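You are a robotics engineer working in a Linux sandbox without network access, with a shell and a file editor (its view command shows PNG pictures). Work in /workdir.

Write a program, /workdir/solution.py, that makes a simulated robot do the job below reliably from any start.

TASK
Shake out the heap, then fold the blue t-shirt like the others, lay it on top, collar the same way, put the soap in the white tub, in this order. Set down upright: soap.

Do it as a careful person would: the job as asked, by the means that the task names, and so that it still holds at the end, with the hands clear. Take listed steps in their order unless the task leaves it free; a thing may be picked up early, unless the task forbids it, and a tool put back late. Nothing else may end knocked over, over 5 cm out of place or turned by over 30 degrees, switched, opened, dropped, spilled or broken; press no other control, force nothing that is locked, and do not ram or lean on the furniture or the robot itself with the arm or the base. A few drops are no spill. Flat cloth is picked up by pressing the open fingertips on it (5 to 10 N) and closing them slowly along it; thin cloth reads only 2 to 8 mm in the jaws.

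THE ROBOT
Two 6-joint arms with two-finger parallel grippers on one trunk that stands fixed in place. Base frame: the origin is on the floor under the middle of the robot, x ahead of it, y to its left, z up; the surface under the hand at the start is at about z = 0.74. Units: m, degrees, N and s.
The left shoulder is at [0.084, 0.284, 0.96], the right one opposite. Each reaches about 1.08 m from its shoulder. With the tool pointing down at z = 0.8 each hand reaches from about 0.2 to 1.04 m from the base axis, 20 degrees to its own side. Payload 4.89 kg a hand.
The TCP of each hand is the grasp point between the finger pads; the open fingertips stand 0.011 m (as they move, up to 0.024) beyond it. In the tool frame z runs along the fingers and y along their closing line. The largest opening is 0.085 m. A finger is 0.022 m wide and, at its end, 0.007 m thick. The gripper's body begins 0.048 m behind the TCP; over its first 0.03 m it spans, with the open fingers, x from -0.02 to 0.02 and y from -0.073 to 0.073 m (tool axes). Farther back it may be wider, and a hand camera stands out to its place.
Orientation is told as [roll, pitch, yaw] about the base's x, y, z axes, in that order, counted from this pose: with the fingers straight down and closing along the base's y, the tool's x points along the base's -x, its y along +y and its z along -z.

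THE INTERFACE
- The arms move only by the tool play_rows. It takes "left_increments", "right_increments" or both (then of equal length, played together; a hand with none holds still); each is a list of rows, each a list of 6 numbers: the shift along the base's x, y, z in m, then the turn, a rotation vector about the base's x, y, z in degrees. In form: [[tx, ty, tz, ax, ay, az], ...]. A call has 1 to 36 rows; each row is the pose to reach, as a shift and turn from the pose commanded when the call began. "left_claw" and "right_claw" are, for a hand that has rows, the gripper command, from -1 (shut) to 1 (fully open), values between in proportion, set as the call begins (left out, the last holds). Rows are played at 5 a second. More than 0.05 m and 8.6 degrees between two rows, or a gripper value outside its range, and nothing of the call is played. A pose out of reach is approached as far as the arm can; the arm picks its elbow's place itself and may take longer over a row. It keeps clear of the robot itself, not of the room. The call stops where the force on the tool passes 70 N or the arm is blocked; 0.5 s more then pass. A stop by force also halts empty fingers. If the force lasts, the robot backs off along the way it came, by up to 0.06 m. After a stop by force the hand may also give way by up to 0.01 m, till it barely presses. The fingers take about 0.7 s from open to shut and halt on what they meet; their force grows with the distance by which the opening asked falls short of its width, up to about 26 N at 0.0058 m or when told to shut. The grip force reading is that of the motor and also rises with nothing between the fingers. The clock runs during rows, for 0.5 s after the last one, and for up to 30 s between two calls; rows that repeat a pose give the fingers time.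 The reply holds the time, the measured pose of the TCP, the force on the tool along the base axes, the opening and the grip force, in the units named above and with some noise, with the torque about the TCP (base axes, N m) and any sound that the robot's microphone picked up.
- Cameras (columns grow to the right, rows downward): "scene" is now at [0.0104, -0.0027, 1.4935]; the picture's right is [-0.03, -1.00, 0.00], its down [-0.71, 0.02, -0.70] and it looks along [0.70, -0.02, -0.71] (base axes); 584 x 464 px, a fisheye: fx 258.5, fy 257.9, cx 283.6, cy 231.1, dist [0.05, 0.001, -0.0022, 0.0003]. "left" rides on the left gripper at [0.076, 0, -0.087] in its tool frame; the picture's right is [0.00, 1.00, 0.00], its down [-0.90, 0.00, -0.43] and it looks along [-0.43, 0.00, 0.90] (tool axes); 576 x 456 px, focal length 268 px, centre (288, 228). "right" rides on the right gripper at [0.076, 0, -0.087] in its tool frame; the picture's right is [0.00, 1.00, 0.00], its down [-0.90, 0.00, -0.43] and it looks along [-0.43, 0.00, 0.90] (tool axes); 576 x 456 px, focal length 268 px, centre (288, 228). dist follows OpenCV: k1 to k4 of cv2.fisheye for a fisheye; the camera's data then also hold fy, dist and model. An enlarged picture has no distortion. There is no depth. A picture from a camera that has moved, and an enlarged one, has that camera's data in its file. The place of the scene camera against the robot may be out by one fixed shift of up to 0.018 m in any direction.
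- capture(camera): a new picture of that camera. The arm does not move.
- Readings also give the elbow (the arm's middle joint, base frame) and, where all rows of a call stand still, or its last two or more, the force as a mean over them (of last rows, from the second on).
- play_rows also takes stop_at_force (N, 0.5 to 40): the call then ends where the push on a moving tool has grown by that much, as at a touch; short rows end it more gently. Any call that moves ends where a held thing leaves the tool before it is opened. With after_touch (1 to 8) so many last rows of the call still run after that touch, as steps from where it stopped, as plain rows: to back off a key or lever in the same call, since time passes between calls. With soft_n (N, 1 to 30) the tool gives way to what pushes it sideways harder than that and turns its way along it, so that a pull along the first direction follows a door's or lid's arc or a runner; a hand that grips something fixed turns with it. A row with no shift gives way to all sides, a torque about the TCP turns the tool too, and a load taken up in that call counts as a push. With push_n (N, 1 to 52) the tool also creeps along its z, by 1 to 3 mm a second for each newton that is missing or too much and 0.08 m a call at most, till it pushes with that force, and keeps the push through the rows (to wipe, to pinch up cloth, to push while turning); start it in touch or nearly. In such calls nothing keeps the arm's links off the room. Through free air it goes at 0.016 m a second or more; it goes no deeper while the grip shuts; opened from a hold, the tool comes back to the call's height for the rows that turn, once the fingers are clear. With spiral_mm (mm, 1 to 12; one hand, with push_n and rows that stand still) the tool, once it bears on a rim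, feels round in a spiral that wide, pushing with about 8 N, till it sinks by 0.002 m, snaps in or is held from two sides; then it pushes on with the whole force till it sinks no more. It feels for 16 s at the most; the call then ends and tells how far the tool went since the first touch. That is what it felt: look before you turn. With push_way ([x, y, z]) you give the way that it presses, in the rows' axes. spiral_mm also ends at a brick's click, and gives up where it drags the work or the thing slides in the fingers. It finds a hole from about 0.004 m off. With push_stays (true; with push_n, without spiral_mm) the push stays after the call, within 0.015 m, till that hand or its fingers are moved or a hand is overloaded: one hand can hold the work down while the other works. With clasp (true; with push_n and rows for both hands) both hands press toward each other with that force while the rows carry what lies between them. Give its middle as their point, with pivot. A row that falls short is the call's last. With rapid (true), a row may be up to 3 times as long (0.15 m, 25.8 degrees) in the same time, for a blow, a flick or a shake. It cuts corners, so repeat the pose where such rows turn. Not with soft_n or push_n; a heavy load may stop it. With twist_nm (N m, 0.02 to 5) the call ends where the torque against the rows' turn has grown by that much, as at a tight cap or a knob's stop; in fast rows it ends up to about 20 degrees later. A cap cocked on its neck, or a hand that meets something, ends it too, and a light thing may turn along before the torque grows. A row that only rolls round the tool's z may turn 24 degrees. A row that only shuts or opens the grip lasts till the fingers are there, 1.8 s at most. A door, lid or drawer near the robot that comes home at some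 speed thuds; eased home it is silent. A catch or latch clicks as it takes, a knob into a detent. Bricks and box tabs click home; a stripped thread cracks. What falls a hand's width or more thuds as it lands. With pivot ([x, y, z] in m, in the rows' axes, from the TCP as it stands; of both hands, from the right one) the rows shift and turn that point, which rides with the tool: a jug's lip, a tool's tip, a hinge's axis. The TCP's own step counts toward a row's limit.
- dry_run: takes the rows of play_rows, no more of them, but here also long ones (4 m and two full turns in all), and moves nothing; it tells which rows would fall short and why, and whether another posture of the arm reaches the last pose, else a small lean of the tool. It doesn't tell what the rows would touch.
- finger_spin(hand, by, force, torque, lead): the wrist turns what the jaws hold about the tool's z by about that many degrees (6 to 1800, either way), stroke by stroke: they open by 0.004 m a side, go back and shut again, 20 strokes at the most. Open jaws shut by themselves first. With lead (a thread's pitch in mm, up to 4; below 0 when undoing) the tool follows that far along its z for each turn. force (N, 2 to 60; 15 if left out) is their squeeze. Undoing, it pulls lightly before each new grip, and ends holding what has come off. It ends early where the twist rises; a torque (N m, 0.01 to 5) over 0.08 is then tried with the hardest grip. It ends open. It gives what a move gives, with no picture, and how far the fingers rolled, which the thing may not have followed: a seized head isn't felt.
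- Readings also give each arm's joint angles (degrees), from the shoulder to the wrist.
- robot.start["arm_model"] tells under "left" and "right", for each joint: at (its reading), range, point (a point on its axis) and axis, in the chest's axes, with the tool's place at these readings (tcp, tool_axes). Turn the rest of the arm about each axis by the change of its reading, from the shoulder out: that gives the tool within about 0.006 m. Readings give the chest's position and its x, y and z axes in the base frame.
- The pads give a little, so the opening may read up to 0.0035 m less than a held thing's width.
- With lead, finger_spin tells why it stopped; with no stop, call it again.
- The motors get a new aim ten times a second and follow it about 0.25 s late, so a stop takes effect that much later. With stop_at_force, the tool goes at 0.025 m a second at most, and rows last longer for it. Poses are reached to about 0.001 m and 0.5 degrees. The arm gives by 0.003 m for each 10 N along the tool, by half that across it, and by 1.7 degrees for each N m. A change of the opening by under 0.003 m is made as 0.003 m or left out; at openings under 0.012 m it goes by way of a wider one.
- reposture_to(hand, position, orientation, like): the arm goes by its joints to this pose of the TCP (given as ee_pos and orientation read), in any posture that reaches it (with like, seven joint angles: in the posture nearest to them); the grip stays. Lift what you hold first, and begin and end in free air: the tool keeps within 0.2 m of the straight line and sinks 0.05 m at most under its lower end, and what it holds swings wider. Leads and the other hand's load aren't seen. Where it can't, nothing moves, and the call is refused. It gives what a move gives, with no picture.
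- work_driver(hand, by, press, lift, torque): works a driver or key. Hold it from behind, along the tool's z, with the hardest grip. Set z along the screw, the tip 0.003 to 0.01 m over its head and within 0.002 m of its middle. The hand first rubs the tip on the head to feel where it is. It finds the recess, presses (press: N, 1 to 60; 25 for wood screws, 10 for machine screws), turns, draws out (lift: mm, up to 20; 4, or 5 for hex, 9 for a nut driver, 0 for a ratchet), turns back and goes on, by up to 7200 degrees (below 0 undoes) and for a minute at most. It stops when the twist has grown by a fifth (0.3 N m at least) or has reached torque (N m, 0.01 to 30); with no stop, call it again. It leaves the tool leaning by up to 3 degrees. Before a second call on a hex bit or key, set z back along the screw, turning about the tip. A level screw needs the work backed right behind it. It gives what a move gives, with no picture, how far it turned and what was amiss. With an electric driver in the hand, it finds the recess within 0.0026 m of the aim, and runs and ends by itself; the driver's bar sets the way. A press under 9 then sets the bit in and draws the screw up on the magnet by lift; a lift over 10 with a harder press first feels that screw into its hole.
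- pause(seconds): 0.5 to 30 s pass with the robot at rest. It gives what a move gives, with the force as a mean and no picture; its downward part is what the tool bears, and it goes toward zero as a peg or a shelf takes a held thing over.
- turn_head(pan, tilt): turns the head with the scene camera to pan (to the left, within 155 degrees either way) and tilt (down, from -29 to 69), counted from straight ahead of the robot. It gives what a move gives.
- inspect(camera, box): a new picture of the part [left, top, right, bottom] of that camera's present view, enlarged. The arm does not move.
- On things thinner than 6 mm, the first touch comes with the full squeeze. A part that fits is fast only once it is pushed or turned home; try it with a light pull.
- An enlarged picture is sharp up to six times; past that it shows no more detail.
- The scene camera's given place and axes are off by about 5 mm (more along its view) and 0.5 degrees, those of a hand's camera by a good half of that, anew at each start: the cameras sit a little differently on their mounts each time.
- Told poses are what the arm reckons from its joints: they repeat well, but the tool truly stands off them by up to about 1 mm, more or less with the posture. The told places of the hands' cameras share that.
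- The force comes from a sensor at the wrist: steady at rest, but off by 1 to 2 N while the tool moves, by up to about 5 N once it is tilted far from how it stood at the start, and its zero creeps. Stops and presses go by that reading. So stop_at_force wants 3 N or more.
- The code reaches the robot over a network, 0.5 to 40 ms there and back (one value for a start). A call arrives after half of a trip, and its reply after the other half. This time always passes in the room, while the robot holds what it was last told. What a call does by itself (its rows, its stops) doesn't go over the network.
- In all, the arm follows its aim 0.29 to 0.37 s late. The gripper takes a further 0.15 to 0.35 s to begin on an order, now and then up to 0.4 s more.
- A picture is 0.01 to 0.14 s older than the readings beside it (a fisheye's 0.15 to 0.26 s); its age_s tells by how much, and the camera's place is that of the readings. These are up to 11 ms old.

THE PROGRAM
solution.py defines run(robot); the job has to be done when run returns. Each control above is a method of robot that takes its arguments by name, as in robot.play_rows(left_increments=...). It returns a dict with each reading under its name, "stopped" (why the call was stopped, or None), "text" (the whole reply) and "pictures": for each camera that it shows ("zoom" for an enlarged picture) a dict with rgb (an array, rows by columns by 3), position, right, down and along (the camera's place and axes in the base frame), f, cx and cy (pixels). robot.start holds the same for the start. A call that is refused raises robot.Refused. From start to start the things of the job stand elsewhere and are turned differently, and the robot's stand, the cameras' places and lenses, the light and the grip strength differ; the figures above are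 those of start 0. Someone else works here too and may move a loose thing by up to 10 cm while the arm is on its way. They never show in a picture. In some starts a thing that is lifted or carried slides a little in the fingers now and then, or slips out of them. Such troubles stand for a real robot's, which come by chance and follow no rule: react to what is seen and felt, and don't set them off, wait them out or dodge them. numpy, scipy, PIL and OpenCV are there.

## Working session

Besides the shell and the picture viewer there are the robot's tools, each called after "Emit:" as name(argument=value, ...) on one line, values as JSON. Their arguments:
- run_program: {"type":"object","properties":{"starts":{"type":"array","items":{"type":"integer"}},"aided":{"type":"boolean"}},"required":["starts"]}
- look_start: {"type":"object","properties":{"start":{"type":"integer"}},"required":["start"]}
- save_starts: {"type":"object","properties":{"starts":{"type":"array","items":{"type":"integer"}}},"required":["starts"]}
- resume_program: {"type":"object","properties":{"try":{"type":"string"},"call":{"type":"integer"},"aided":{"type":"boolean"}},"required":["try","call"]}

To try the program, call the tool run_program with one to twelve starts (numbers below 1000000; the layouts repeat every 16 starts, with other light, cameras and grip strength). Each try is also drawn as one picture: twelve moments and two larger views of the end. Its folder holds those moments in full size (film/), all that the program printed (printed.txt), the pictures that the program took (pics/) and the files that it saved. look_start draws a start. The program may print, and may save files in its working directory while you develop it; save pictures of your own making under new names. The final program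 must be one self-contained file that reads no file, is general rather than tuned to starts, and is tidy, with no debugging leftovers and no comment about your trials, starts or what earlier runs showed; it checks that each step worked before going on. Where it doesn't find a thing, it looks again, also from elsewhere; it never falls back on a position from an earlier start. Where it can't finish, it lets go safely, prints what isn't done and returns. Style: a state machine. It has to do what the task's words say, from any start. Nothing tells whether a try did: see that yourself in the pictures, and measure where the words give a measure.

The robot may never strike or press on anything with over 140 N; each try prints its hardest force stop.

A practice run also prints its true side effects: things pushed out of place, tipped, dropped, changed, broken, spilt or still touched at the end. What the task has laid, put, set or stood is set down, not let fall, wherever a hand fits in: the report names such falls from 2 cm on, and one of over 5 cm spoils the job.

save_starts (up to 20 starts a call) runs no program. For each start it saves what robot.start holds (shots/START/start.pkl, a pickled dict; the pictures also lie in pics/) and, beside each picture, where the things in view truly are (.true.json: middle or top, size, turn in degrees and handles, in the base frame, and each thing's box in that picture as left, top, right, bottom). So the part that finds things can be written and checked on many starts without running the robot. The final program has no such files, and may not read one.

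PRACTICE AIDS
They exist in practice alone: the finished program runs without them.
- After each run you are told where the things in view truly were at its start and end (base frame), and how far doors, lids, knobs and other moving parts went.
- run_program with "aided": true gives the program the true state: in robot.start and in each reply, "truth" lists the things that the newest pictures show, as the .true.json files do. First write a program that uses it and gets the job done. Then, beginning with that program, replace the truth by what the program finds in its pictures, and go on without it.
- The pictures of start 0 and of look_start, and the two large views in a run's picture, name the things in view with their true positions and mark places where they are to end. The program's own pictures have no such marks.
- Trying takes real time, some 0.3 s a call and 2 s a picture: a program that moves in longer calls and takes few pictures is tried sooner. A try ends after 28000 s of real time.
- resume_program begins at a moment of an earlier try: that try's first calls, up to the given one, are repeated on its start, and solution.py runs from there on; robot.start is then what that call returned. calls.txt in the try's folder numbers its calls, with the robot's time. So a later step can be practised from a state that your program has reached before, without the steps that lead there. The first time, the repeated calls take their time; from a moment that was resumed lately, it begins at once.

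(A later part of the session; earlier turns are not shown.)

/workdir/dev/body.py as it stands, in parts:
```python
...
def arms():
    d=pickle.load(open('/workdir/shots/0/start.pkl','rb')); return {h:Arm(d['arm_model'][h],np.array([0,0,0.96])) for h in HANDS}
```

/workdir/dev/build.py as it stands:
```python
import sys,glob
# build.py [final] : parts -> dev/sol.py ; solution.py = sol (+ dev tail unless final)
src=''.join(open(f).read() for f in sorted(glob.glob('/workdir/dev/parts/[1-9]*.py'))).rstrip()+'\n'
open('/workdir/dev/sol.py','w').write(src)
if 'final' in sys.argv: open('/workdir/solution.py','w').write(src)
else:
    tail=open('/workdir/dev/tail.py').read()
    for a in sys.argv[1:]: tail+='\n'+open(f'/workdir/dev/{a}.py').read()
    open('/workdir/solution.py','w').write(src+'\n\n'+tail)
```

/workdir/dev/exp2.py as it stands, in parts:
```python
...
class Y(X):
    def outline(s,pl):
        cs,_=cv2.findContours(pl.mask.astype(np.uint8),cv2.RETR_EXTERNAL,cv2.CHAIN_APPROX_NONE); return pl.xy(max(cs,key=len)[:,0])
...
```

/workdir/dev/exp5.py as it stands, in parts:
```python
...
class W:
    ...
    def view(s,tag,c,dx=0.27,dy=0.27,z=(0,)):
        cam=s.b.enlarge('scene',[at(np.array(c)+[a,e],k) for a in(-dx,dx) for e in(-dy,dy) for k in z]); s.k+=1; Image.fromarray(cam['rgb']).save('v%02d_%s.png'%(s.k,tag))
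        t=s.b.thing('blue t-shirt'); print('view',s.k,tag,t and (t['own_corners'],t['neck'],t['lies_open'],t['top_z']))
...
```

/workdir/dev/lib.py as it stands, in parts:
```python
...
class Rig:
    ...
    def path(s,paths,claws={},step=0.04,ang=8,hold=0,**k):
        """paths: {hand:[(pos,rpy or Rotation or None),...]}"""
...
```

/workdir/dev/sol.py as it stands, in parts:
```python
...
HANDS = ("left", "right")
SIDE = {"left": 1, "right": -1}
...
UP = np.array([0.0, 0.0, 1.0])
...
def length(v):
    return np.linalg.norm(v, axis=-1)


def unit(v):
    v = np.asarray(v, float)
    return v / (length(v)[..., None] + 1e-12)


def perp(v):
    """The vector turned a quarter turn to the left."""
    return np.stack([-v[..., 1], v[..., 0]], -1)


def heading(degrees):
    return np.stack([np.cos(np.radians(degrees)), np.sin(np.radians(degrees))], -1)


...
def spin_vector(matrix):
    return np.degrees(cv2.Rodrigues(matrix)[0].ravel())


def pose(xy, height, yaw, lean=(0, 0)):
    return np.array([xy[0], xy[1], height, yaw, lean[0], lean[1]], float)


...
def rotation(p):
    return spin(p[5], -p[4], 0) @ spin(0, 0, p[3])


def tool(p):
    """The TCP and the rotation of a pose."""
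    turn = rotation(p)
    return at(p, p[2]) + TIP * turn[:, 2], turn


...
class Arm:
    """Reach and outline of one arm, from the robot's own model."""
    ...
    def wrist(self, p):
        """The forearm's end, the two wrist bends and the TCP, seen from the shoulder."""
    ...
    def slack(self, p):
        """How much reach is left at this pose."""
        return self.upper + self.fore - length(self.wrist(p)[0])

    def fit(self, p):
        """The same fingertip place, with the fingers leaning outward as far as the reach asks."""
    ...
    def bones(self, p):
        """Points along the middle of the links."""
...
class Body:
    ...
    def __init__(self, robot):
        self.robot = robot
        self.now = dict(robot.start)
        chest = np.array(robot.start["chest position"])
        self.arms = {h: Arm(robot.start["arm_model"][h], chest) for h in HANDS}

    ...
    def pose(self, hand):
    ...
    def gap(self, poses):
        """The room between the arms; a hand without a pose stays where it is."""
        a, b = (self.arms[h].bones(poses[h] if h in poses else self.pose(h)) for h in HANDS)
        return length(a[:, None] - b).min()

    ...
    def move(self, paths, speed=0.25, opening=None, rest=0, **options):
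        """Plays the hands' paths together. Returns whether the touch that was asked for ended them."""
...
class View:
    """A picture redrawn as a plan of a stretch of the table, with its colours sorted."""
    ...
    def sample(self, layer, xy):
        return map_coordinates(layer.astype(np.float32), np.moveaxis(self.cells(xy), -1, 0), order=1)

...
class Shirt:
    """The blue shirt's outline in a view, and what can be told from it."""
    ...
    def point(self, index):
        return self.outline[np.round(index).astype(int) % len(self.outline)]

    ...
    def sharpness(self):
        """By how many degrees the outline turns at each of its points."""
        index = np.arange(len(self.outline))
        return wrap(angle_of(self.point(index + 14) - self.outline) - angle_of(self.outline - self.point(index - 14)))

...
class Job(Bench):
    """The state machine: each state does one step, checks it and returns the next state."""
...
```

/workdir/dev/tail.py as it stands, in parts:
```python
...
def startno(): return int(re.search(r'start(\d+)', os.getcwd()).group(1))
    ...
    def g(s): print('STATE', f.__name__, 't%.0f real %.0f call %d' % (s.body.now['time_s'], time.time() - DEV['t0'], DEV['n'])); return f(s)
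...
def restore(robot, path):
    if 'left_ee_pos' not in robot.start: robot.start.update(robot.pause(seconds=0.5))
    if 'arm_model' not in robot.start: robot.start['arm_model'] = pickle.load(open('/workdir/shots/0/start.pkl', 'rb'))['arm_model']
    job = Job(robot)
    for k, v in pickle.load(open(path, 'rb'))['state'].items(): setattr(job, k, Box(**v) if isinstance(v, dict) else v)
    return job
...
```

```bash
cd /workdir; cat > dev/t_hem.py <<'EOF'
import sys,pickle,glob,numpy as np
sys.path.insert(0,'/workdir/dev')
from sol import *
from scipy.ndimage import maximum_filter1d
np.set_printoptions(linewidth=250,precision=0,suppress=True)
def load(f):
    d=pickle.load(open(f,'rb')); v=View(d['cam'],(d['E']+0.28,d['yc']),(0.34,0.33)); return d,Shirt(v)
if __name__=='__main__':
  for f in sys.argv[1:]:
    d,s=load(f); sh=s.sharpness(); n=len(sh)
    C=np.nonzero((sh>=maximum_filter1d(sh,21,mode='wrap'))&(sh>35))[0]
    H=np.array(d['truth']['own_corners'])[:2,:2] if d['truth'] else None
    for a in C:
        for b in C:
            cnt=(b-a)%n; A,B=s.outline[a],s.outline[b]; L=length(B-A)
            if 0.24<L<0.36 and cnt*s.STEP<L*1.12:
                idx=a+np.arange(8,cnt-8); P=s.point(idx); N=perp(unit(s.point(idx+7)-s.point(idx-7)))
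                ds=np.arange(0.004,0.036,0.0015)
                lines=cv2.GaussianBlur(s.view.light,(0,0),0.003/s.view.grain)-s.view.light
                prof=np.median(s.view.sample(lines,P[:,None]+ds[:,None]*N[:,None]),0)
                true=H is not None and min(max(length(H[0]-A),length(H[1]-B)),max(length(H[1]-A),length(H[0]-B)))<0.035
                print(f[9:-4].ljust(22),'HEM' if true else '   ','%.3f'%L,int(sh[a]),int(sh[b]),prof*1000)
EOF
python3 dev/t_hem.py runs/018_start1{,2,3,1}/v*.pkl | cut -c1-170
```

```text
start1/v02_draw            0.277 81 49 [-15. -17. -15.  -9.  -9.  -5.  -2.   0.   2.  -3.  -2.  -0.  -0.  -0.  -1.   0.   0.   1.  -3.  -3.  -3.  -2.]
start1/v02_draw            0.311 38 45 [  5.  -0.  -2.  -2.   1.   2.   4.   4.   5.  -0. -10. -11.  -4.  -2.  -1.   1.   4.   2.   1.  -1.  -1.  -3.]
start1/v05_spread          0.297 48 69 [-2. -5. -6. -9. -8. -7. -8. -5. -1.  6.  4.  3.  1. -0. -2.  0.  2. -2. -3. -5. -4. -1.]
start1/v05_spread          0.247 55 69 [-1. -3. -6. -8. -7. -7. -5. -3. -1.  6.  4.  3.  1. -1. -2.  0.  1. -2. -3. -3. -5. -2.]
start1/v05_spread          0.249 62 82 [-15. -16. -10.  -8.  -7.  -6.  -5.  -3.  -3.  -3.  -3.  -4.  -2.   2.   9.  12.   2.  -1.  -0.  -5.  -7.  -7.]
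start1/v07_stretch         0.347 51 86 [ -7. -11. -11.  -8.  -4.   2.   9.  10.  10.   9.   6.  -2.  -5.  -6.  -6.  -4.  -1.  -1.  -3.  -3.  -4.  -4.]
start1/v07_stretch         0.252 55 86 [-13. -20. -14.  -9.  -3.   2.   6.   8.  10.   7.   3.   0.  -1.  -3.  -3.  -1.  -0.  -1.  -5.  -4.  -4.  -3.]
start1/v07_stretch         0.252 104 51 [-13. -14. -12.  -8.  -5.   0.   4.   3.  -4.  -6.  -6.  -5.   2.   9.   7.   6.   7.   7.   0.  -6.  -9. -16.]
start1/v07_stretch         0.356 104 55 [ -8. -10.  -9.  -8.  -5.   2.  11.   7.  -4.  -1.  -1.  -4.  -1.  -1.   2.   1.   3.   5.   1.  -1.  -4.  -8.]
start1/v11_stretch         0.324 104 58 [-10. -13. -13.  -8.  -0.  14.  12.   9.   9.   8.  -2.  -6.  -8.  -6.  -4.  -0.   2.  -1.  -2.  -1.  -1.  -4.]
start1/v11_stretch         0.335 55 78 [ -2.  -8. -10.  -8.  -1.   4.   3.   3.   6.   4.  -4.  -5.  -5.  -2.  -2.  -0.   1.   2.   2.   0.  -1.  -1.]
start1/v11_stretch         0.246 58 78 [ -6. -11. -11.  -7.  -1.  -0.  -0.   1.   0.   0.  -2.  -1.   0.   1.  -1.  -1.   1.   1.   3.  -1.  -4.  -4.]
start1/v12_draw            0.258 59 41 [-4. -9. -5. -1.  2.  1.  2.  4.  5.  5.  3. -0. -4. -5. -4. -3.  0.  4.  4.  2. -0. -0.]
start1/v13_stretch         0.322 116 50 [ 4. -0. -4. -6. -6. -6. -0.  1. -0. -2. -6. -9. -7. -5. -3. -0. -2. -4. -3. -3. -2.  0.]
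start1/v13_stretch         0.346 59 75 [ 0. -6. -9. -7. -5. -2.  4.  5.  4.  6.  2. -5. -7. -6. -5. -3. -2. -1. -1. -2. -1. -2.]
start1/v13_stretch         0.251 50 75 [-2. -6. -8. -5. -5. -6. -1.  4.  4.  3.  3.  2.  0. -2. -0. -1.  1. -2. -1. -4. -1. -2.]
start1/v14_spread          0.275 82 82 [  2.  -8. -14. -17.  -5.  21.  30.  13.  -7. -17. -16. -15. -11.  -5.  -2.  -3.  -3.  -2.   5.   6.   4.   2.]
start1/v14_spread          0.289 82 44 [-14. -20. -22. -15.  -9.  -7.  -3.  -5. -10. -10.  -8.  -3.  -0.   3.   1.  -2. -10. -11.  -5.   2.   7.  -4.]
start12/v02_draw           0.287 69 51 [-2. -5. -4. -4. -4. -5. -4. -2. -3. -5. -5. -5.  1. -0. -1. -1. -0. -3. -1. -4. -3. -0.]
start12/v02_draw           0.318 69 48 [-2. -6. -5. -5. -4. -5. -5. -2. -4. -5. -6. -5. -2. -3. -3. -4. -4. -3. -1. -2.  3.  1.]
start12/v03_draw           0.359 124 44 [-4. -8. -9. -7. -4. -3. -4. -4. -4. -4. -0. -1. -4. -3. -0. -2. -3. -3. -4. -3. -2. -5.]
start12/v04_stretch        0.263 46 66 [-2. -8. -8. -4. -2. -1. -4. -3. -3. -2. -3. -0. -1.  0. -2.  0.  0. -1. -1. -2. -1. -0.]
start12/v05_draw           0.285 80 43 [ 0. -2. -0. -2. -3.  0. -0. -1.  0. -3. -4. -4. -4. -1.  3.  4.  5.  2.  0. -4. -6. -6.]
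start12/v05_draw           0.343 72 51 [-5. -7. -8. -7. -6. -5. -5. -4. -2.  1.  1.  0. -1. -2. -3. -4. -4. -2. -2. -1. -2. -2.]
start12/v06_draw           0.288 71 57 [-4. -7. -2. -1.  1.  2.  1.  1. -0. -0. -1. -0. -0. -0. -3. -3. -3. -0.  1.  1. -0. -3.]
start12/v06_draw           0.320 57 89 [ 6. -1. -2. -1.  4.  3.  0. -0.  5.  4.  2. -6. -6. -6. -5. -2. -0.  0. -1.  0. -2. -2.]
start12/v07_spread     HEM 0.336 72 87 [  8.  -1.  -2.   4.   9.   5.  -4. -11. -11. -10.  -7.  -7.  -5.   2.  15.  15.   3.  -3.  -9.  -8.  -6.  -3.]
start12/v07_spread         0.322 43 66 [  1.  -4.  -1.   1.   0.  -0.  -1.  -3.  -7.  -8.  -6.  -5.  -7. -11.  -7.  -3.   4.   7.   8.   7.   3.  -1.]
start12/v08_spread     HEM 0.338 70 85 [  7.  -1.  -3.   2.   7.   3.  -3. -10. -12. -11.  -9. -10.  -4.   2.  13.  13.   4.  -3.  -8.  -8.  -3.  -2.]
start12/v08_spread         0.319 46 66 [  3.  -3.  -2.   2.   4.   6.  -1.  -4.  -8.  -8.  -6.  -7. -10.  -8.  -6.  -3.   2.   3.   2.   2.   1.   0.]
start12/v09_spread     HEM 0.340 72 87 [  8.  -1.  -2.   4.   7.   6.  -5. -11. -12. -10.  -8.  -8.  -3.   3.  17.  15.   5.  -4. -10.  -8.  -4.  -0.]
start12/v09_spread         0.317 43 69 [ 0. -5. -3.  0.  1.  2.  2. -3. -6. -6. -7. -8. -8. -3. -1. -1. -1.  0. -1. -1. -0.  1.]
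start12/v10_spread     HEM 0.334 78 75 [  4. -11. -20. -13.   9.  38.  37.   8.  -9. -11. -10.  -7.  -5.  -4.  -4.  -3.  -5.  -7.  -9.  -2.   7.  14.]
start12/v10_spread         0.318 75 73 [ -7. -10.  -8.  -4.   1.   5.   6.   5.   1.   2.   1.  -1.  -0.  -1.  -0.  -1.  -3.   1.   1.   2.   1.  -1.]
start12/v12_stretch    HEM 0.299 91 58 [ -6. -11. -10.  -7.  -5.  -6.  -6.  -4.  -0.   0.  -1.  -2.   0.   1.  -2.  -2.  -1.   1.  -1.  -5.  -5.  -3.]
start12/v12_stretch        0.260 58 84 [ -1.  -7.  -6.  -5.  -5.  -5.  -3.  -4.  -2.  -1.  -2.  -4.  -3.  -2.  -3.  -7. -10.  -6.  -4.  -2.  -4.  -4.]
start12/v13_draw           0.241 79 82 [ 2. -4. -5. -2.  1.  3.  5.  3.  4.  2. -0.  0. -1. -1. -2. -3. -2.  3.  3.  1. -2. -3.]
start12/v14_stretch        0.241 80 82 [ 1. -6. -5. -2.  1.  4.  5.  5.  4.  2.  1.  1.  1. -0. -1. -3. -2.  2.  1. -1. -3. -3.]
start12/v15_draw       HEM 0.309 78 78 [ -2. -12. -20. -16.  -2.  17.  26.  19.   2.  -4.  -6.  -9.  -7.  -6.  -5.  -1.  -2.   2.   2.  -0.  -1.  -4.]
start12/v16_stretch    HEM 0.307 78 73 [ -1. -13. -17. -14.  -1.  20.  25.  15.   5.  -0.  -3.  -9. -11.  -7.  -4.  -1.  -0.   1.   1.  -2.  -3.  -4.]
start13/v02_draw           0.332 73 45 [ -8.  -9.  -8.  -7.  -8.  -9.  -7.  -5.  -3.  -2.   2.   4.   7.   8.   2.   0.  -6. -11. -11.  -7.  -8.  -7.]
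start13/v03_draw       HEM 0.326 120 85 [ -1. -12. -19. -20.  -3.  29.  41.  23.  -8. -18. -13.  -7.  -4.  -3.  -2.   3.   5.   6.   2.  -1.  -2.  -1.]
start13/v04_stretch        0.248 78 59 [ -2. -14. -14.  -8.  -3.   0.  14.  17.  17.  17.  11.  -0.  -8.  -8. -12. -11.  -4.  -0.   1.  -0.  -4.   0.]
start13/v04_stretch        0.347 78 63 [  0.  -7.  -8.  -8.  -5.   3.  18.  15.  11.  15.  17.   0.  -9. -12. -12.  -9.  -3.  -0.  -0.  -2.  -3.  -0.]
start13/v04_stretch        0.335 59 131 [ -7.  -7.  -4.  -4.  -2.   3.   8.   5.  -1.   4.   6.  -1.  -8. -11. -13.  -9.  -3.   2.   5.   2.   3.   2.]
start13/v05_draw           0.250 55 91 [-10. -16. -19. -13.   6.  23.  20.   2. -11.  -9.  -4.   1.   0.   2.   4.   0.  -2.   1.   3.   5.   4.   0.]
start13/v05_draw           0.251 91 64 [  2.  -7. -12.  -8.  -7.  -7.  -3.   0.   1.  -2.  -1.  -1.   1.   1.  -1.  -6.  -2.   0.  -0.   2.   1.  -1.]
start13/v05_draw           0.356 91 60 [  4.  -5. -10.  -6.  -1.  -1.   1.   3.   4.   1.  -2.  -4.  -0.   0.  -3.  -3.  -2.  -0.  -0.   1.   1.  -2.]
start13/v05_draw           0.310 64 125 [-0. -2. -3. -4. -1.  2.  4.  3.  2.  4.  0. -4. -7. -6. -5. -0.  0.  1. -3. -1.  1. -1.]
start13/v06_stretch        0.263 58 89 [ -9. -15. -13.  -9.  -9.  -7.  -5.  -6.  -7.  -8.  -3.  -1.   2.   1.   2.  -0.   3.   3.  -2.  -5.  -7.  -5.]
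start13/v08_stretch        0.286 48 90 [-10. -12. -13.  -9.  -7.  -5.  -2.   1.  -1.  -8.  -7.  -4.  -2.  -5.  -7.  -6.  -1.  -1.   0.  -5.  -3.   7.]
start13/v09_draw           0.274 72 97 [ 2. -3. -9. -5. -1. -1.  1. -0. -4. -8. -3. -3. -1.  2. -2. -7. -6. -3. -2. -0. -0.  2.]
start13/v09_draw           0.262 97 96 [-3. -5. -6. -4. -0. -0. -0. -4. -4. -3. -3. -3. -0.  1.  0. -5. -3. -6. -3. -1. -2.  2.]
start13/v10_stretch        0.309 86 97 [  3.  13.   7.   5.  -6. -12. -10.  -6.  -1.   1.   0.   3.   3.   3.   5.   2.  -1.  -7.  -9.  -4.  -1.   1.]
start13/v11_draw           0.326 87 93 [  1. -13. -20. -17.   2.  27.  34.  25.   0. -14. -11.  -6.  -2.  -0.   1.  -1.  -2.  -3.  -1.  -1.  -2.  -2.]
start13/v12_stretch        0.297 111 69 [ -7. -12. -10.  -7.  -5.  -1.  -3.  -1.   1.   3.   3.   0.   2.   2.  -1.  -3.  -5.  -9.  -5.  -1.   2.   4.]
start13/v12_stretch        0.243 82 59 [-4. -8. -7. -7. -4. -4.  4.  5.  8.  4.  4.  2.  2.  1.  0. -2. -6. -5. -8.  0.  4.  3.]
start13/v12_stretch        0.338 82 54 [-0. -7. -8. -7. -2.  2.  6.  7.  9.  4. -1. -0. -2. -4. -1. -2. -2. -3. -4.  2.  3.  3.]
start13/v13_draw           0.309 59 46 [ -5. -11.  -9.  -6.  -2.  -0.  -3.  -3.  -2.   2.   2.   4.   2.  -2.  -2.  -1.  -1.  -1.  -2.  -2.   0.  -1.]
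start13/v14_spread         0.325 82 82 [ -2. -15. -20. -10.  20.  47.  24. -10. -19. -17.  -9.  -3.   0.  -1.  -0.  -4.  -4.   1.  -2.  -4.  -5.  -7.]
start13/v16_stretch        0.320 73 47 [ -6. -10.  -8.  -3.   3.   9.  12.   8.   1.  -2.  -2.  -2.  -4.  -3.  -2.  -2.   1.  -2.  -1.  -1.  -3.  -1.]
start13/v16_stretch        0.330 54 139 [-7. -7. -5. -3.  1.  8.  4.  0. -3. -1. -1. -3. -2. -1. -1. -1.  1.  2.  3.  2.  4.  2.]
start13/v17_spread     HEM 0.302 85 84 [  6.  -3.  -4.  -6. -11. -10.  -7.  -3.  -3.  -1.  -1.   0.  18.  14.   2.  -9. -11.  -7.  -6.  -1.  -2.  -1.]
start13/v17_spread         0.283 84 116 [ -8. -10.  -9.  -4.   0.   2.   3.   1.  -1.  -0.   0.   1.   0.   2.   0.   2.   3.   4.   1.  -2. -12. -19.]
start13/v17_spread         0.244 116 55 [-19. -11.  -4.   2.   4.  -3.  -5.  -6.  -5.  -9.  -4.  -3.  -4.  -1.  -0.   0.   4.   1.  -0.  -2.   2.   4.]
start13/v17_spread         0.329 55 68 [ -6. -10. -12.  -8.  -2.   9.   9.   1.  -1.   6.   2.  -6.  -8.  -8.  -4.   0.   4.   3.  -0.  -3.  -4.  -1.]
start11/v02_draw           0.300 79 55 [-12. -15. -18. -14. -10. -11.  -4.  -2.  -3.  -5.  -5.  -5.  -3.  -4.  -5.  -7.  -7.  -5.  -7.  -8.  -3.   2.]
start11/v03_draw           0.267 57 56 [-15. -20. -17. -14. -11.  -4.   7.   4.   3.   7.  10.   0. -10. -10.  -9.  -8.  -5.  -4.  -6.  -2.  -4.  -3.]
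start11/v03_draw           0.298 71 64 [-14. -13.  -7.  -2.  -2.  -2.  -1.   0.  -2.  -3.  -3.  -3.  -2.  -3.  -4.  -5.  -4.  -1.  -5.  -2.  -2.  -1.]
start11/v03_draw           0.250 112 57 [ -9. -10.  -8.  -6.  -7.  -7.  -5.  -3.  -3.  -4.  -3.  -1.   3.   3.  -1.  -6.  -6.  -8.  -8.  -8.  -7.  -3.]
start11/v03_draw           0.351 112 56 [-8. -9. -8. -7. -9. -5.  1.  0. -5. -4. -1. -2. -3. -2. -4. -7. -9. -9. -8. -7. -7. -4.]
start11/v04_stretch        0.268 61 56 [-11. -18. -15. -15. -13.  -5.   6.   3.  -1.   6.  10.  -1.  -9.  -7.  -8.  -6.  -5.  -5.  -7.  -3.  -4.  -4.]
start11/v04_stretch        0.298 71 63 [-14. -13.  -9.  -3.  -4.  -1.  -1.   1.   0.  -3.  -2.  -3.  -4.  -4.  -5.  -5.  -4.  -3.  -6.  -4.  -1.  -1.]
start11/v04_stretch        0.249 111 61 [-12. -12. -10.  -6.  -3.  -8.  -7.  -4.  -4.  -5.  -3.   0.   2.   3.  -3.  -4.  -7.  -4.  -5.  -6.  -8.  -7.]
start11/v04_stretch        0.351 111 56 [ -9. -11.  -8.  -8.  -9.  -7.   2.   0.  -6.  -3.  -1.  -4.  -2.  -3.  -4.  -6.  -8.  -5.  -6.  -5.  -6.  -7.]
start11/v09_draw           0.255 66 48 [ 2. -4. -5. -3. -3. -5. -5. -6. -1.  8.  6.  5. -2. -7. -8. -9. -5. -2.  1.  1.  2. -2.]
start11/v09_draw       HEM 0.321 48 111 [ 18.  -0. -15. -13. -10.  -7.  -5.   2.   1.   2.   3.   5.   5.  -4.  -9.  -7.  -6.  -7.  -2.   2.   1.  -4.]
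start11/v10_stretch        0.255 68 48 [-0. -3. -4. -2. -4. -3. -6. -7. -3.  8.  7.  5. -3. -8. -6. -7. -4.  2. -0.  0. -1. -5.]
start11/v10_stretch    HEM 0.322 48 113 [ 18.   0. -15. -14. -10.  -7.  -5.   1.   1.   3.   2.   2.   0.  -1.  -6.  -6.  -2.  -3.   3.   4.   2.  -3.]
start11/v11_draw           0.270 55 54 [-5. -4. -1. -3. -4. -2. -2.  1.  1. -2. -4. -3.  1. -2.  0.  1. -0. -2. -3. -1. -1. -2.]
start11/v11_draw           0.284 54 67 [ -7. -10.  -9.  -2.   9.  10.   6.   6.   2.  -8. -12.  -9.  -7.  -3.  -1.   1.   2.   4.   4.   3.   1.  -2.]
start11/v12_stretch        0.310 111 55 [ -7. -20. -19. -22. -10.   8.  22.  17.   7.  10.   2.  -9.  -8.  -3.  -1.  -2.  -4.  -3.  -4.  -4.  -3.  -3.]
start11/v12_stretch        0.353 58 79 [-3. -3. -5. -7. -6. -6.  3.  5.  1.  5.  3. -0.  0. -1. -1. -2. -4. -3. -0. -1. -4. -3.]
start11/v12_stretch        0.254 55 79 [-4. -3. -4. -4. -4. -7. -3.  3.  2.  5.  3.  4.  5.  3.  0. -2. -5. -3. -0. -2. -4. -3.]
start11/v13_spread     HEM 0.318 75 82 [  0.  -8. -16. -24. -10.  22.  47.  42.   3. -19. -20. -11.  -5.  -1.   0.  -1.  -2.  -3.  -3.   1.  -1.  -1.]
start11/v13_spread         0.279 82 98 [14.  8.  3.  2.  4.  6.  4.  1. -2. -4. -5. -5. -5. -1. -0. -0. -1. -4. -6. -3. -3.  0.]
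start11/v13_spread         0.252 98 49 [ -4. -11. -12.  -9.  -1.  -2.  -2.  -1.   2.   2.  -1.  -2.  -0.  -1.   0.   3.   1.  -1.  -7.  -1.  -2.  -3.]
start11/v14_spread         0.284 95 78 [ -9. -25. -22. -11.  -4.  -2.   1.   1.   2.   0.  -1.   0.   1.  -0.  -1.  -1.  -2.  -1.  -3.  -2.  -1.  -1.]
start11/v14_spread     HEM 0.336 78 86 [  1. -10. -14. -13.  -9.  -8.  -6.  15.  22.  21.   7.  -5. -14. -11.  -7.  -5.  -3.  -2.  -3.   1.  -1.  -2.]
start11/v14_spread         0.279 86 83 [-8. -7. -4.  0.  5.  5.  4.  2.  0.  0. -1. -0. -3. -5. -3. -3. -4. -0.  2.  4.  1. -2.]
start11/v14_spread         0.247 83 54 [ -9. -13.  -8.  -8.  -9.  -7.  -1.   4.   2.  -1.  -1.  -4.  -3.   2.   4.   4.   4.   2.  -0.  -7.  -8.  -7.]
start11/v14_spread         0.240 55 95 [-15. -17. -15. -11.  -9.  -4.  -2.  -1.  -4.  -4.  -2.  -0.  -4.  -2.   1.   4.   4.   8.   4.  -1.   1.   2.]
start11/v15_spread         0.283 90 83 [ -2. -17. -25. -17.  -9.  -2.  -2.   1.   2.   0.  -1.  -1.   1.   2.   1.  -1.  -1.  -2.  -4.  -2.   1.  -0.]
start11/v15_spread     HEM 0.343 83 80 [ 16.   4.  -2.  -6.  -7.  -7. -10. -12. -12. -13.  -5.  16.  33.  32.   3. -14. -19. -13.  -5.  -2.   1.  -3.]
start11/v15_spread         0.327 79 66 [ -7. -10.  -6.  -4.   0.   1.  -2.   1.   2.   2.   5.   3.  -3.  -1.  -0.   1.   3.   2.   2.  -1.  -4.  -4.]
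start11/v15_spread         0.280 49 39 [-2. -9. -8. -7. -2.  3.  4.  3. -0. -2.  2.  3. -1. -1.  1. -0.  0. -2. -1. -4. -5. -3.]
start11/v18_draw           0.285 57 59 [ 2.  1. -1. -3. -0.  1. -1.  2. -1. -4. -4. -2. -6. -9. -5. -4. -2. -8. -7. -3. -3. -1.]
start11/v19_stretch        0.283 57 59 [  1.  -0.   0.   0.   1.  -1.  -2.  -0.  -2.  -3.  -2.  -4.  -7. -10.  -4.  -3.  -4.  -9.  -5.  -5.  -3.  -6.]
start11/v20_draw           0.253 72 76 [-1. -8. -6. -2. -3. -6. -8. -5.  4.  2. -2. -1.  2. -1. -5. -5.  2.  2. -5. -9. -8. -3.]
start11/v20_draw       HEM 0.328 76 128 [ -6.  -6.   5.  16.  23.   7.  -6. -12. -11.  -8.  -5.  -5.  -3.  -5.  -4.  -3.  -4.  -1.  -3.  -7. -13. -16.]
start11/v21_stretch        0.253 73 76 [-2. -6. -5. -2. -4. -6. -8. -3.  5.  3. -2.  2.  5.  4. -4. -4.  4.  5. -2. -7. -5. -5.]
start11/v21_stretch    HEM 0.328 76 129 [ -5.  -7.   2.  17.  22.   4.  -6. -12. -10.  -5.  -4.  -3.  -3.  -6.  -4.  -1.  -3.   2.  -2.  -6. -11. -11.]
start11/v22_draw           0.253 99 47 [ -4. -16. -15.  -9.  -2.  11.   7.   2.  -3.  -6.  -6.  -8.  -5.  -5.  -2.   4.   4.  -3.  -3.  -4.  -6.  -4.]
start11/v23_stretch        0.295 103 35 [-13. -22. -23. -24. -17.   2.  20.  12.   4.  13.   6.  -4.  -7.  -3.   2.   1.  -0.  -1.  -3.  -2.  -1.  -3.]
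start11/v23_stretch        0.276 35 99 [ -4.  -9. -11. -11.  -8.  -4.  -5.  -4.  -3.  -3.  -0.  -4.  -8.  -9.  -5.  -7.  -3.  -6.  -9.  -7.  -3.   0.]
start11/v23_stretch        0.251 99 47 [ -6. -18. -15. -10.   1.  11.   9.   6.  -2.  -5.  -4.  -6.  -1.  -2.  -1.   2.   2.  -1.  -3.  -5.  -9.  -6.]
start11/v23_stretch        0.284 68 103 [-3. -4. -5. -6. -9. -7. -2.  1.  3.  4. -1. -1. -1.  1.  4.  0. -4. -6. -1. -1. -1. -1.]
start11/v24_draw       HEM 0.315 77 95 [ -1.  -8. -13.  -0.  20.  27.  12.  -9. -16. -15. -10.  -3.  -2.  -3.   2.  -3.  -6. -10.  -7.  -3.  -2.  -3.]
start11/v25_stretch    HEM 0.315 76 95 [ -1. -10. -11.   1.  18.  26.  10.  -7. -15. -14.  -9.  -3.  -4.  -2.   1.  -0.  -6. -11.  -7.  -2.  -1.  -2.]
```

```bash
cd /workdir; mkdir -p dev/old; cp -r dev/parts dev/old/parts_A; cat > dev/cal.py <<'EOF'
def main(robot):
    job = Job(robot); b = job.body; rng = np.random.default_rng(startno()); out = []
    b.move({h: [pose((0.55, SIDE[h] * 0.35), 0.15, 0)] for h in HANDS}, 0.5, rest=2)
    P0 = {h: b.pose(h) for h in HANDS}
    while len(out) < 350:
        c = np.array([rng.uniform(0.45, 0.85), rng.uniform(-0.05, 0.35)]); d = rng.uniform(0.1, 0.55) * heading(rng.uniform(-40, 220)) / 2
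        P = {h: b.arms[h].fit(pose(c + SIDE[h] * d, rng.uniform(0.03, 0.3), rng.uniform(-120, 120), rng.uniform(0, 40) * heading(rng.uniform(0, 360)))) for h in HANDS}
        if min(b.arms[h].slack(P[h]) for h in HANDS) < 0.008 or min(P[h][0] for h in HANDS) < 0.35 or not 0.03 < b.gap(P) < 0.2: continue
        arg = {}
        for h in HANDS:
            o, t = tool(P0[h]); arg[h + '_increments'] = [np.r_[p - o, spin_vector(r @ t.T)].tolist() for p, r in map(tool, np.linspace(P0[h], P[h], 31)[1:])]
        try: r = robot.dry_run(**arg); out.append((P0, P, r['text']))
        except robot.Refused as e: print('refused', e); out.append((P0, P, None))
        if len(out) < 8: print(b.gap(P), out[-1][2])
    pickle.dump(out, open('cal.pkl', 'wb'))
EOF
python3 dev/build.py cal
```

```text
(no output)
```

Emit:
run_program(starts=[0,2], aided=true)

```text
start 0: the program ran to its end; ended at 11 s after 351 calls; force stops 0; side effects: none; picture: runs/019_start0/film.png
truly, at the start (base frame, m): blue t-shirt middle [0.615, 0.13, 0.775], its own corners (two of the hem, then the upper outer ends) [[0.534, 0.135, 0.742], [0.61, 0.153, 0.741], [0.632, 0.032, 0.741], [0.554, 0.203, 0.743]], the middle of its top edge [0.706, 0.077, 0.741], 17% lying open; soap middle [0.763, 0.48, 0.772], turned 121.0 degrees; wash tub top [0.56, -0.245, 0.744], turned -102.0 degrees; folded red t-shirt middle [0.514, 0.503, 0.775], turned -87.0 degrees; white tub middle [0.56, -0.245, 0.777], turned -102.0 degrees; small dish middle [0.763, 0.48, 0.745], turned 126.0 degrees; folded white t-shirt middle [0.524, 0.507, 0.754], turned -88.0 degrees; t-shirt tray middle [0.518, 0.504, 0.746], turned -88.0 degrees
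truly, at the end (base frame, m): blue t-shirt middle [0.615, 0.13, 0.775], its own corners (two of the hem, then the upper outer ends) [[0.534, 0.135, 0.742], [0.61, 0.153, 0.741], [0.632, 0.032, 0.741], [0.554, 0.203, 0.743]], the middle of its top edge [0.706, 0.077, 0.741], 17% lying open; soap middle [0.763, 0.48, 0.772], turned 121.0 degrees; wash tub top [0.56, -0.245, 0.744], turned -102.0 degrees; white tub middle [0.56, -0.245, 0.777], turned -102.0 degrees; folded red t-shirt middle [0.514, 0.503, 0.775], turned -87.0 degrees; folded white t-shirt middle [0.524, 0.507, 0.754], turned -88.0 degrees; t-shirt tray middle [0.518, 0.504, 0.746], turned -88.0 degrees; small dish middle [0.763, 0.48, 0.745], turned 126.0 degrees

start 2: the program ran to its end; ended at 12 s after 351 calls; force stops 0; side effects: none; picture: runs/019_start2/film.png
truly, at the start (base frame, m): blue t-shirt middle [0.697, 0.01, 0.775], its own corners (two of the hem, then the upper outer ends) [[0.778, 0.005, 0.742], [0.702, -0.013, 0.741], [0.68, 0.108, 0.741], [0.758, -0.063, 0.743]], the middle of its top edge [0.606, 0.063, 0.741], 17% lying open; soap middle [0.881, 0.311, 0.772], turned -59.0 degrees; wash tub top [0.641, -0.374, 0.744], turned -101.0 degrees; white tub middle [0.641, -0.374, 0.777], turned -101.0 degrees; folded red t-shirt middle [0.632, 0.371, 0.775], turned -84.0 degrees; green shorts middle [0.627, 0.867, 0.777], its own corners (two of the hem, then the upper outer ends) [[0.575, 0.876, 0.745], [0.58, 0.759, 0.745], [0.688, 0.744, 0.747], [0.715, 0.894, 0.747]], the middle of its top edge [0.643, 0.789, 0.745], 18% lying open; red tub middle [0.626, 0.858, 0.777], turned -90.0 degrees; folded white t-shirt middle [0.642, 0.378, 0.754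], turned -86.0 degrees; t-shirt tray middle [0.636, 0.372, 0.746], turned -85.0 degrees
truly, at the end (base frame, m): blue t-shirt middle [0.697, 0.01, 0.775], its own corners (two of the hem, then the upper outer ends) [[0.778, 0.005, 0.742], [0.702, -0.013, 0.741], [0.68, 0.108, 0.741], [0.758, -0.063, 0.743]], the middle of its top edge [0.606, 0.063, 0.741], 17% lying open; soap middle [0.881, 0.311, 0.772], turned -59.0 degrees; wash tub top [0.641, -0.374, 0.744], turned -101.0 degrees; folded red t-shirt middle [0.632, 0.371, 0.775], turned -84.0 degrees; white tub middle [0.641, -0.374, 0.777], turned -101.0 degrees; folded white t-shirt middle [0.642, 0.378, 0.754], turned -86.0 degrees; t-shirt tray middle [0.636, 0.372, 0.746], turned -85.0 degrees; small dish middle [0.881, 0.311, 0.745], turned -54.0 degrees
```

```bash
cd /workdir; python3 - <<'EOF'
import pickle,re,collections
D=sum((pickle.load(open(f'runs/019_start{s}/cal.pkl','rb')) for s in (0,2)),[])
C=collections.Counter(re.sub(r'[\d.]+','#',t or 'None')[:230] for _,_,t in D)
for k,v in C.most_common(8): print(v,repr(k))
print([t for _,_,t in D if t and 'other arm' in t][0])
EOF
```

```text
478 'every row is in reach'
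61 'left hand would fall short: row #, # (row #: the arm would meet the other arm; short by # m and # degrees; another posture of the arm reaches the last pose)\nright hand would fall short: row # (row #: the arm would meet the other a'
39 'left hand would fall short: row # (row #: the arm would meet the other arm; short by # m and # degrees; another posture of the arm reaches the last pose)\nright hand would fall short: row # (row #: the arm would meet the other arm;'
28 'left hand would fall short: row #, # (row #: the arm would meet the other arm; short by # m and # degrees; another posture of the arm reaches the last pose)\nright hand would fall short: row #, # (row #: the arm would meet the othe'
17 'left hand would fall short: row # (row #: the arm would meet the other arm; short by # m and # degrees; another posture of the arm reaches the last pose)\nright hand would fall short: row #, # (row #: the arm would meet the other a'
14 'left hand would fall short: row # (row #: the arm would meet the other arm; short by # m and # degrees; another posture of the arm reaches the last pose)'
13 'right hand would fall short: row # (row #: the arm would meet the other arm; short by # m and # degrees; another posture of the arm reaches the last pose)'
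11 'right hand would fall short: row #, # (row #: the arm would meet the other arm; short by # m and # degrees; another posture of the arm reaches the last pose)'
right hand would fall short: row 29, 30 (row 29: the arm would meet the other arm; short by 0.007 m and 0.0 degrees; another posture of the arm reaches the last pose)
```

```bash
cd /workdir; cat > dev/t_gap.py <<'EOF'
import pickle,re,sys,numpy as np
sys.path.insert(0,'/workdir/dev')
from sol import *
from scipy.optimize import minimize
st=pickle.load(open('/workdir/shots/0/start.pkl','rb'))
A={h:Arm(st['arm_model'][h],np.array(st['chest position'])) for h in HANDS}
print(vars(A['left']))
D=sum((pickle.load(open(f'/workdir/runs/019_start{s}/cal.pkl','rb')) for s in (0,2)),[])
S=[]
for P0,P,t in D:
    path={h:np.linspace(P0[h],P[h],31) for h in HANDS}
    if t.startswith('every'): rows=[(30,1),(25,1)]
    else:
        m=[int(x) for x in re.findall(r'row (\d+): the arm would meet the other',t)]
        first=min(int(x) for x in re.findall(r'row (\d+)',t))
        if not m or min(m)!=first: continue
        rows=[(first-1,1),(first,0)]
    S+=[({h:path[h][r] for h in HANDS},ok) for r,ok in rows]
ok=np.array([o for _,o in S]); print(len(S),ok.mean())
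def knots(a,p):
    w=a.wrist(p); way=unit(w[0]); span=min(length(w[0]),a.upper+a.fore-1e-4)
    along=(a.upper**2-a.fore**2+span**2)/(2*span); el=along*way+np.sqrt(a.upper**2-along**2)*unit(UP-way*way[2])
    return np.array([np.zeros(3),el,*w])+a.base,unit(w[1]-w[0]),rotation(p)
K={h:[np.array(x) for x in zip(*[knots(A[h],s[h]) for s,_ in S])] for h in HANDS}
def seg(a,b,n): return a[:,None]+(b-a)[:,None]*np.linspace(0,1,n)[None,:,None]
def spheres(h,v):
    k,n,R=K[h]; b,el,w0,w1,w2,tcp=(k[:,i] for i in range(6)); z=R[:,:,2]
    parts=[(seg(b+v[0]*n,el+v[0]*n,9),v[1]),(seg(el+v[2]*n,el,3),v[3]),(seg(el,w0,10),v[4]),(seg(w0,w1,3),v[5]),
           (seg(w1-v[6]*unit(w2-w1),w2,4),v[7]),(seg(w2+v[8]*z,tcp+0.16*z,4),v[9]),(seg(tcp+0.08*z-v[10]*R[:,:,1],tcp+0.08*z+v[10]*R[:,:,1],3),v[11]),
           (seg(tcp+0.11*z-v[12]*R[:,:,0],tcp+0.1*z,2),v[13]),(tcp[:,None],v[14])]
    return np.concatenate([p for p,_ in parts],1),np.concatenate([[r]*p.shape[1] for p,r in parts])
def gap(v):
    (a,ra),(b,rb)=spheres('left',v),spheres('right',v)
    d=np.sqrt(np.maximum((a*a).sum(-1)[:,:,None]+(b*b).sum(-1)[:,None]-2*a@b.transpose(0,2,1),0))-ra[:,None]-rb
    return d.reshape(len(d),-1).min(1)
v0=np.array([0.136,0.07,0.16,0.07,0.055,0.055,0.02,0.055,0.02,0.055,0.04,0.035,0.08,0.03,0.02])
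def report(g):
    print('fail gaps pct',np.percentile(g[ok==0],[5,50,90,97,100]).round(3),'pass',np.percentile(g[ok==1],[0,3,10,25]).round(3))
if __name__=='__main__':
    report(np.array([length(A['left'].bones(s['left'])[:,None]-A['right'].bones(s['right'])).min() for s,_ in S]))
    report(gap(v0))
    f=lambda x:np.logaddexp(0,-(2*ok-1)*gap(v0+x/100)/0.006).sum()+0.15*(x**2).sum()
    r=minimize(f,np.zeros(len(v0)),method='L-BFGS-B',options=dict(eps=0.05,maxiter=40)); v=v0+r.x/100; print(v.round(3)); report(gap(v))
EOF
time python3 dev/t_gap.py
```

```text
{'base': array([0.06  , 0.4201, 0.96  ]), 'upper': np.float64(0.42502832208587504), 'fore': np.float64(0.3920631702249822), 'offset': np.float64(-0.13398132067552487), 'hand': np.float64(0.24208841999999997), 'link': np.float64(0.09995463007804915)}
1398 0.8419170243204578
fail gaps pct [0.062 0.089 0.111 0.13  0.142] pass [0.033 0.082 0.097 0.118]
fail gaps pct [-0.052 -0.031 -0.014 -0.001  0.002] pass [-0.084 -0.032 -0.021 -0.001]
[0.137 0.062 0.179 0.058 0.041 0.04  0.039 0.038 0.042 0.034 0.06  0.014
 0.092 0.007 0.034]
fail gaps pct [-0.02  -0.005  0.008  0.017  0.022] pass [-0.052 -0.004  0.007  0.022]
real	0m25.651s
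user	0m22.842s
sys	0m5.209s
```

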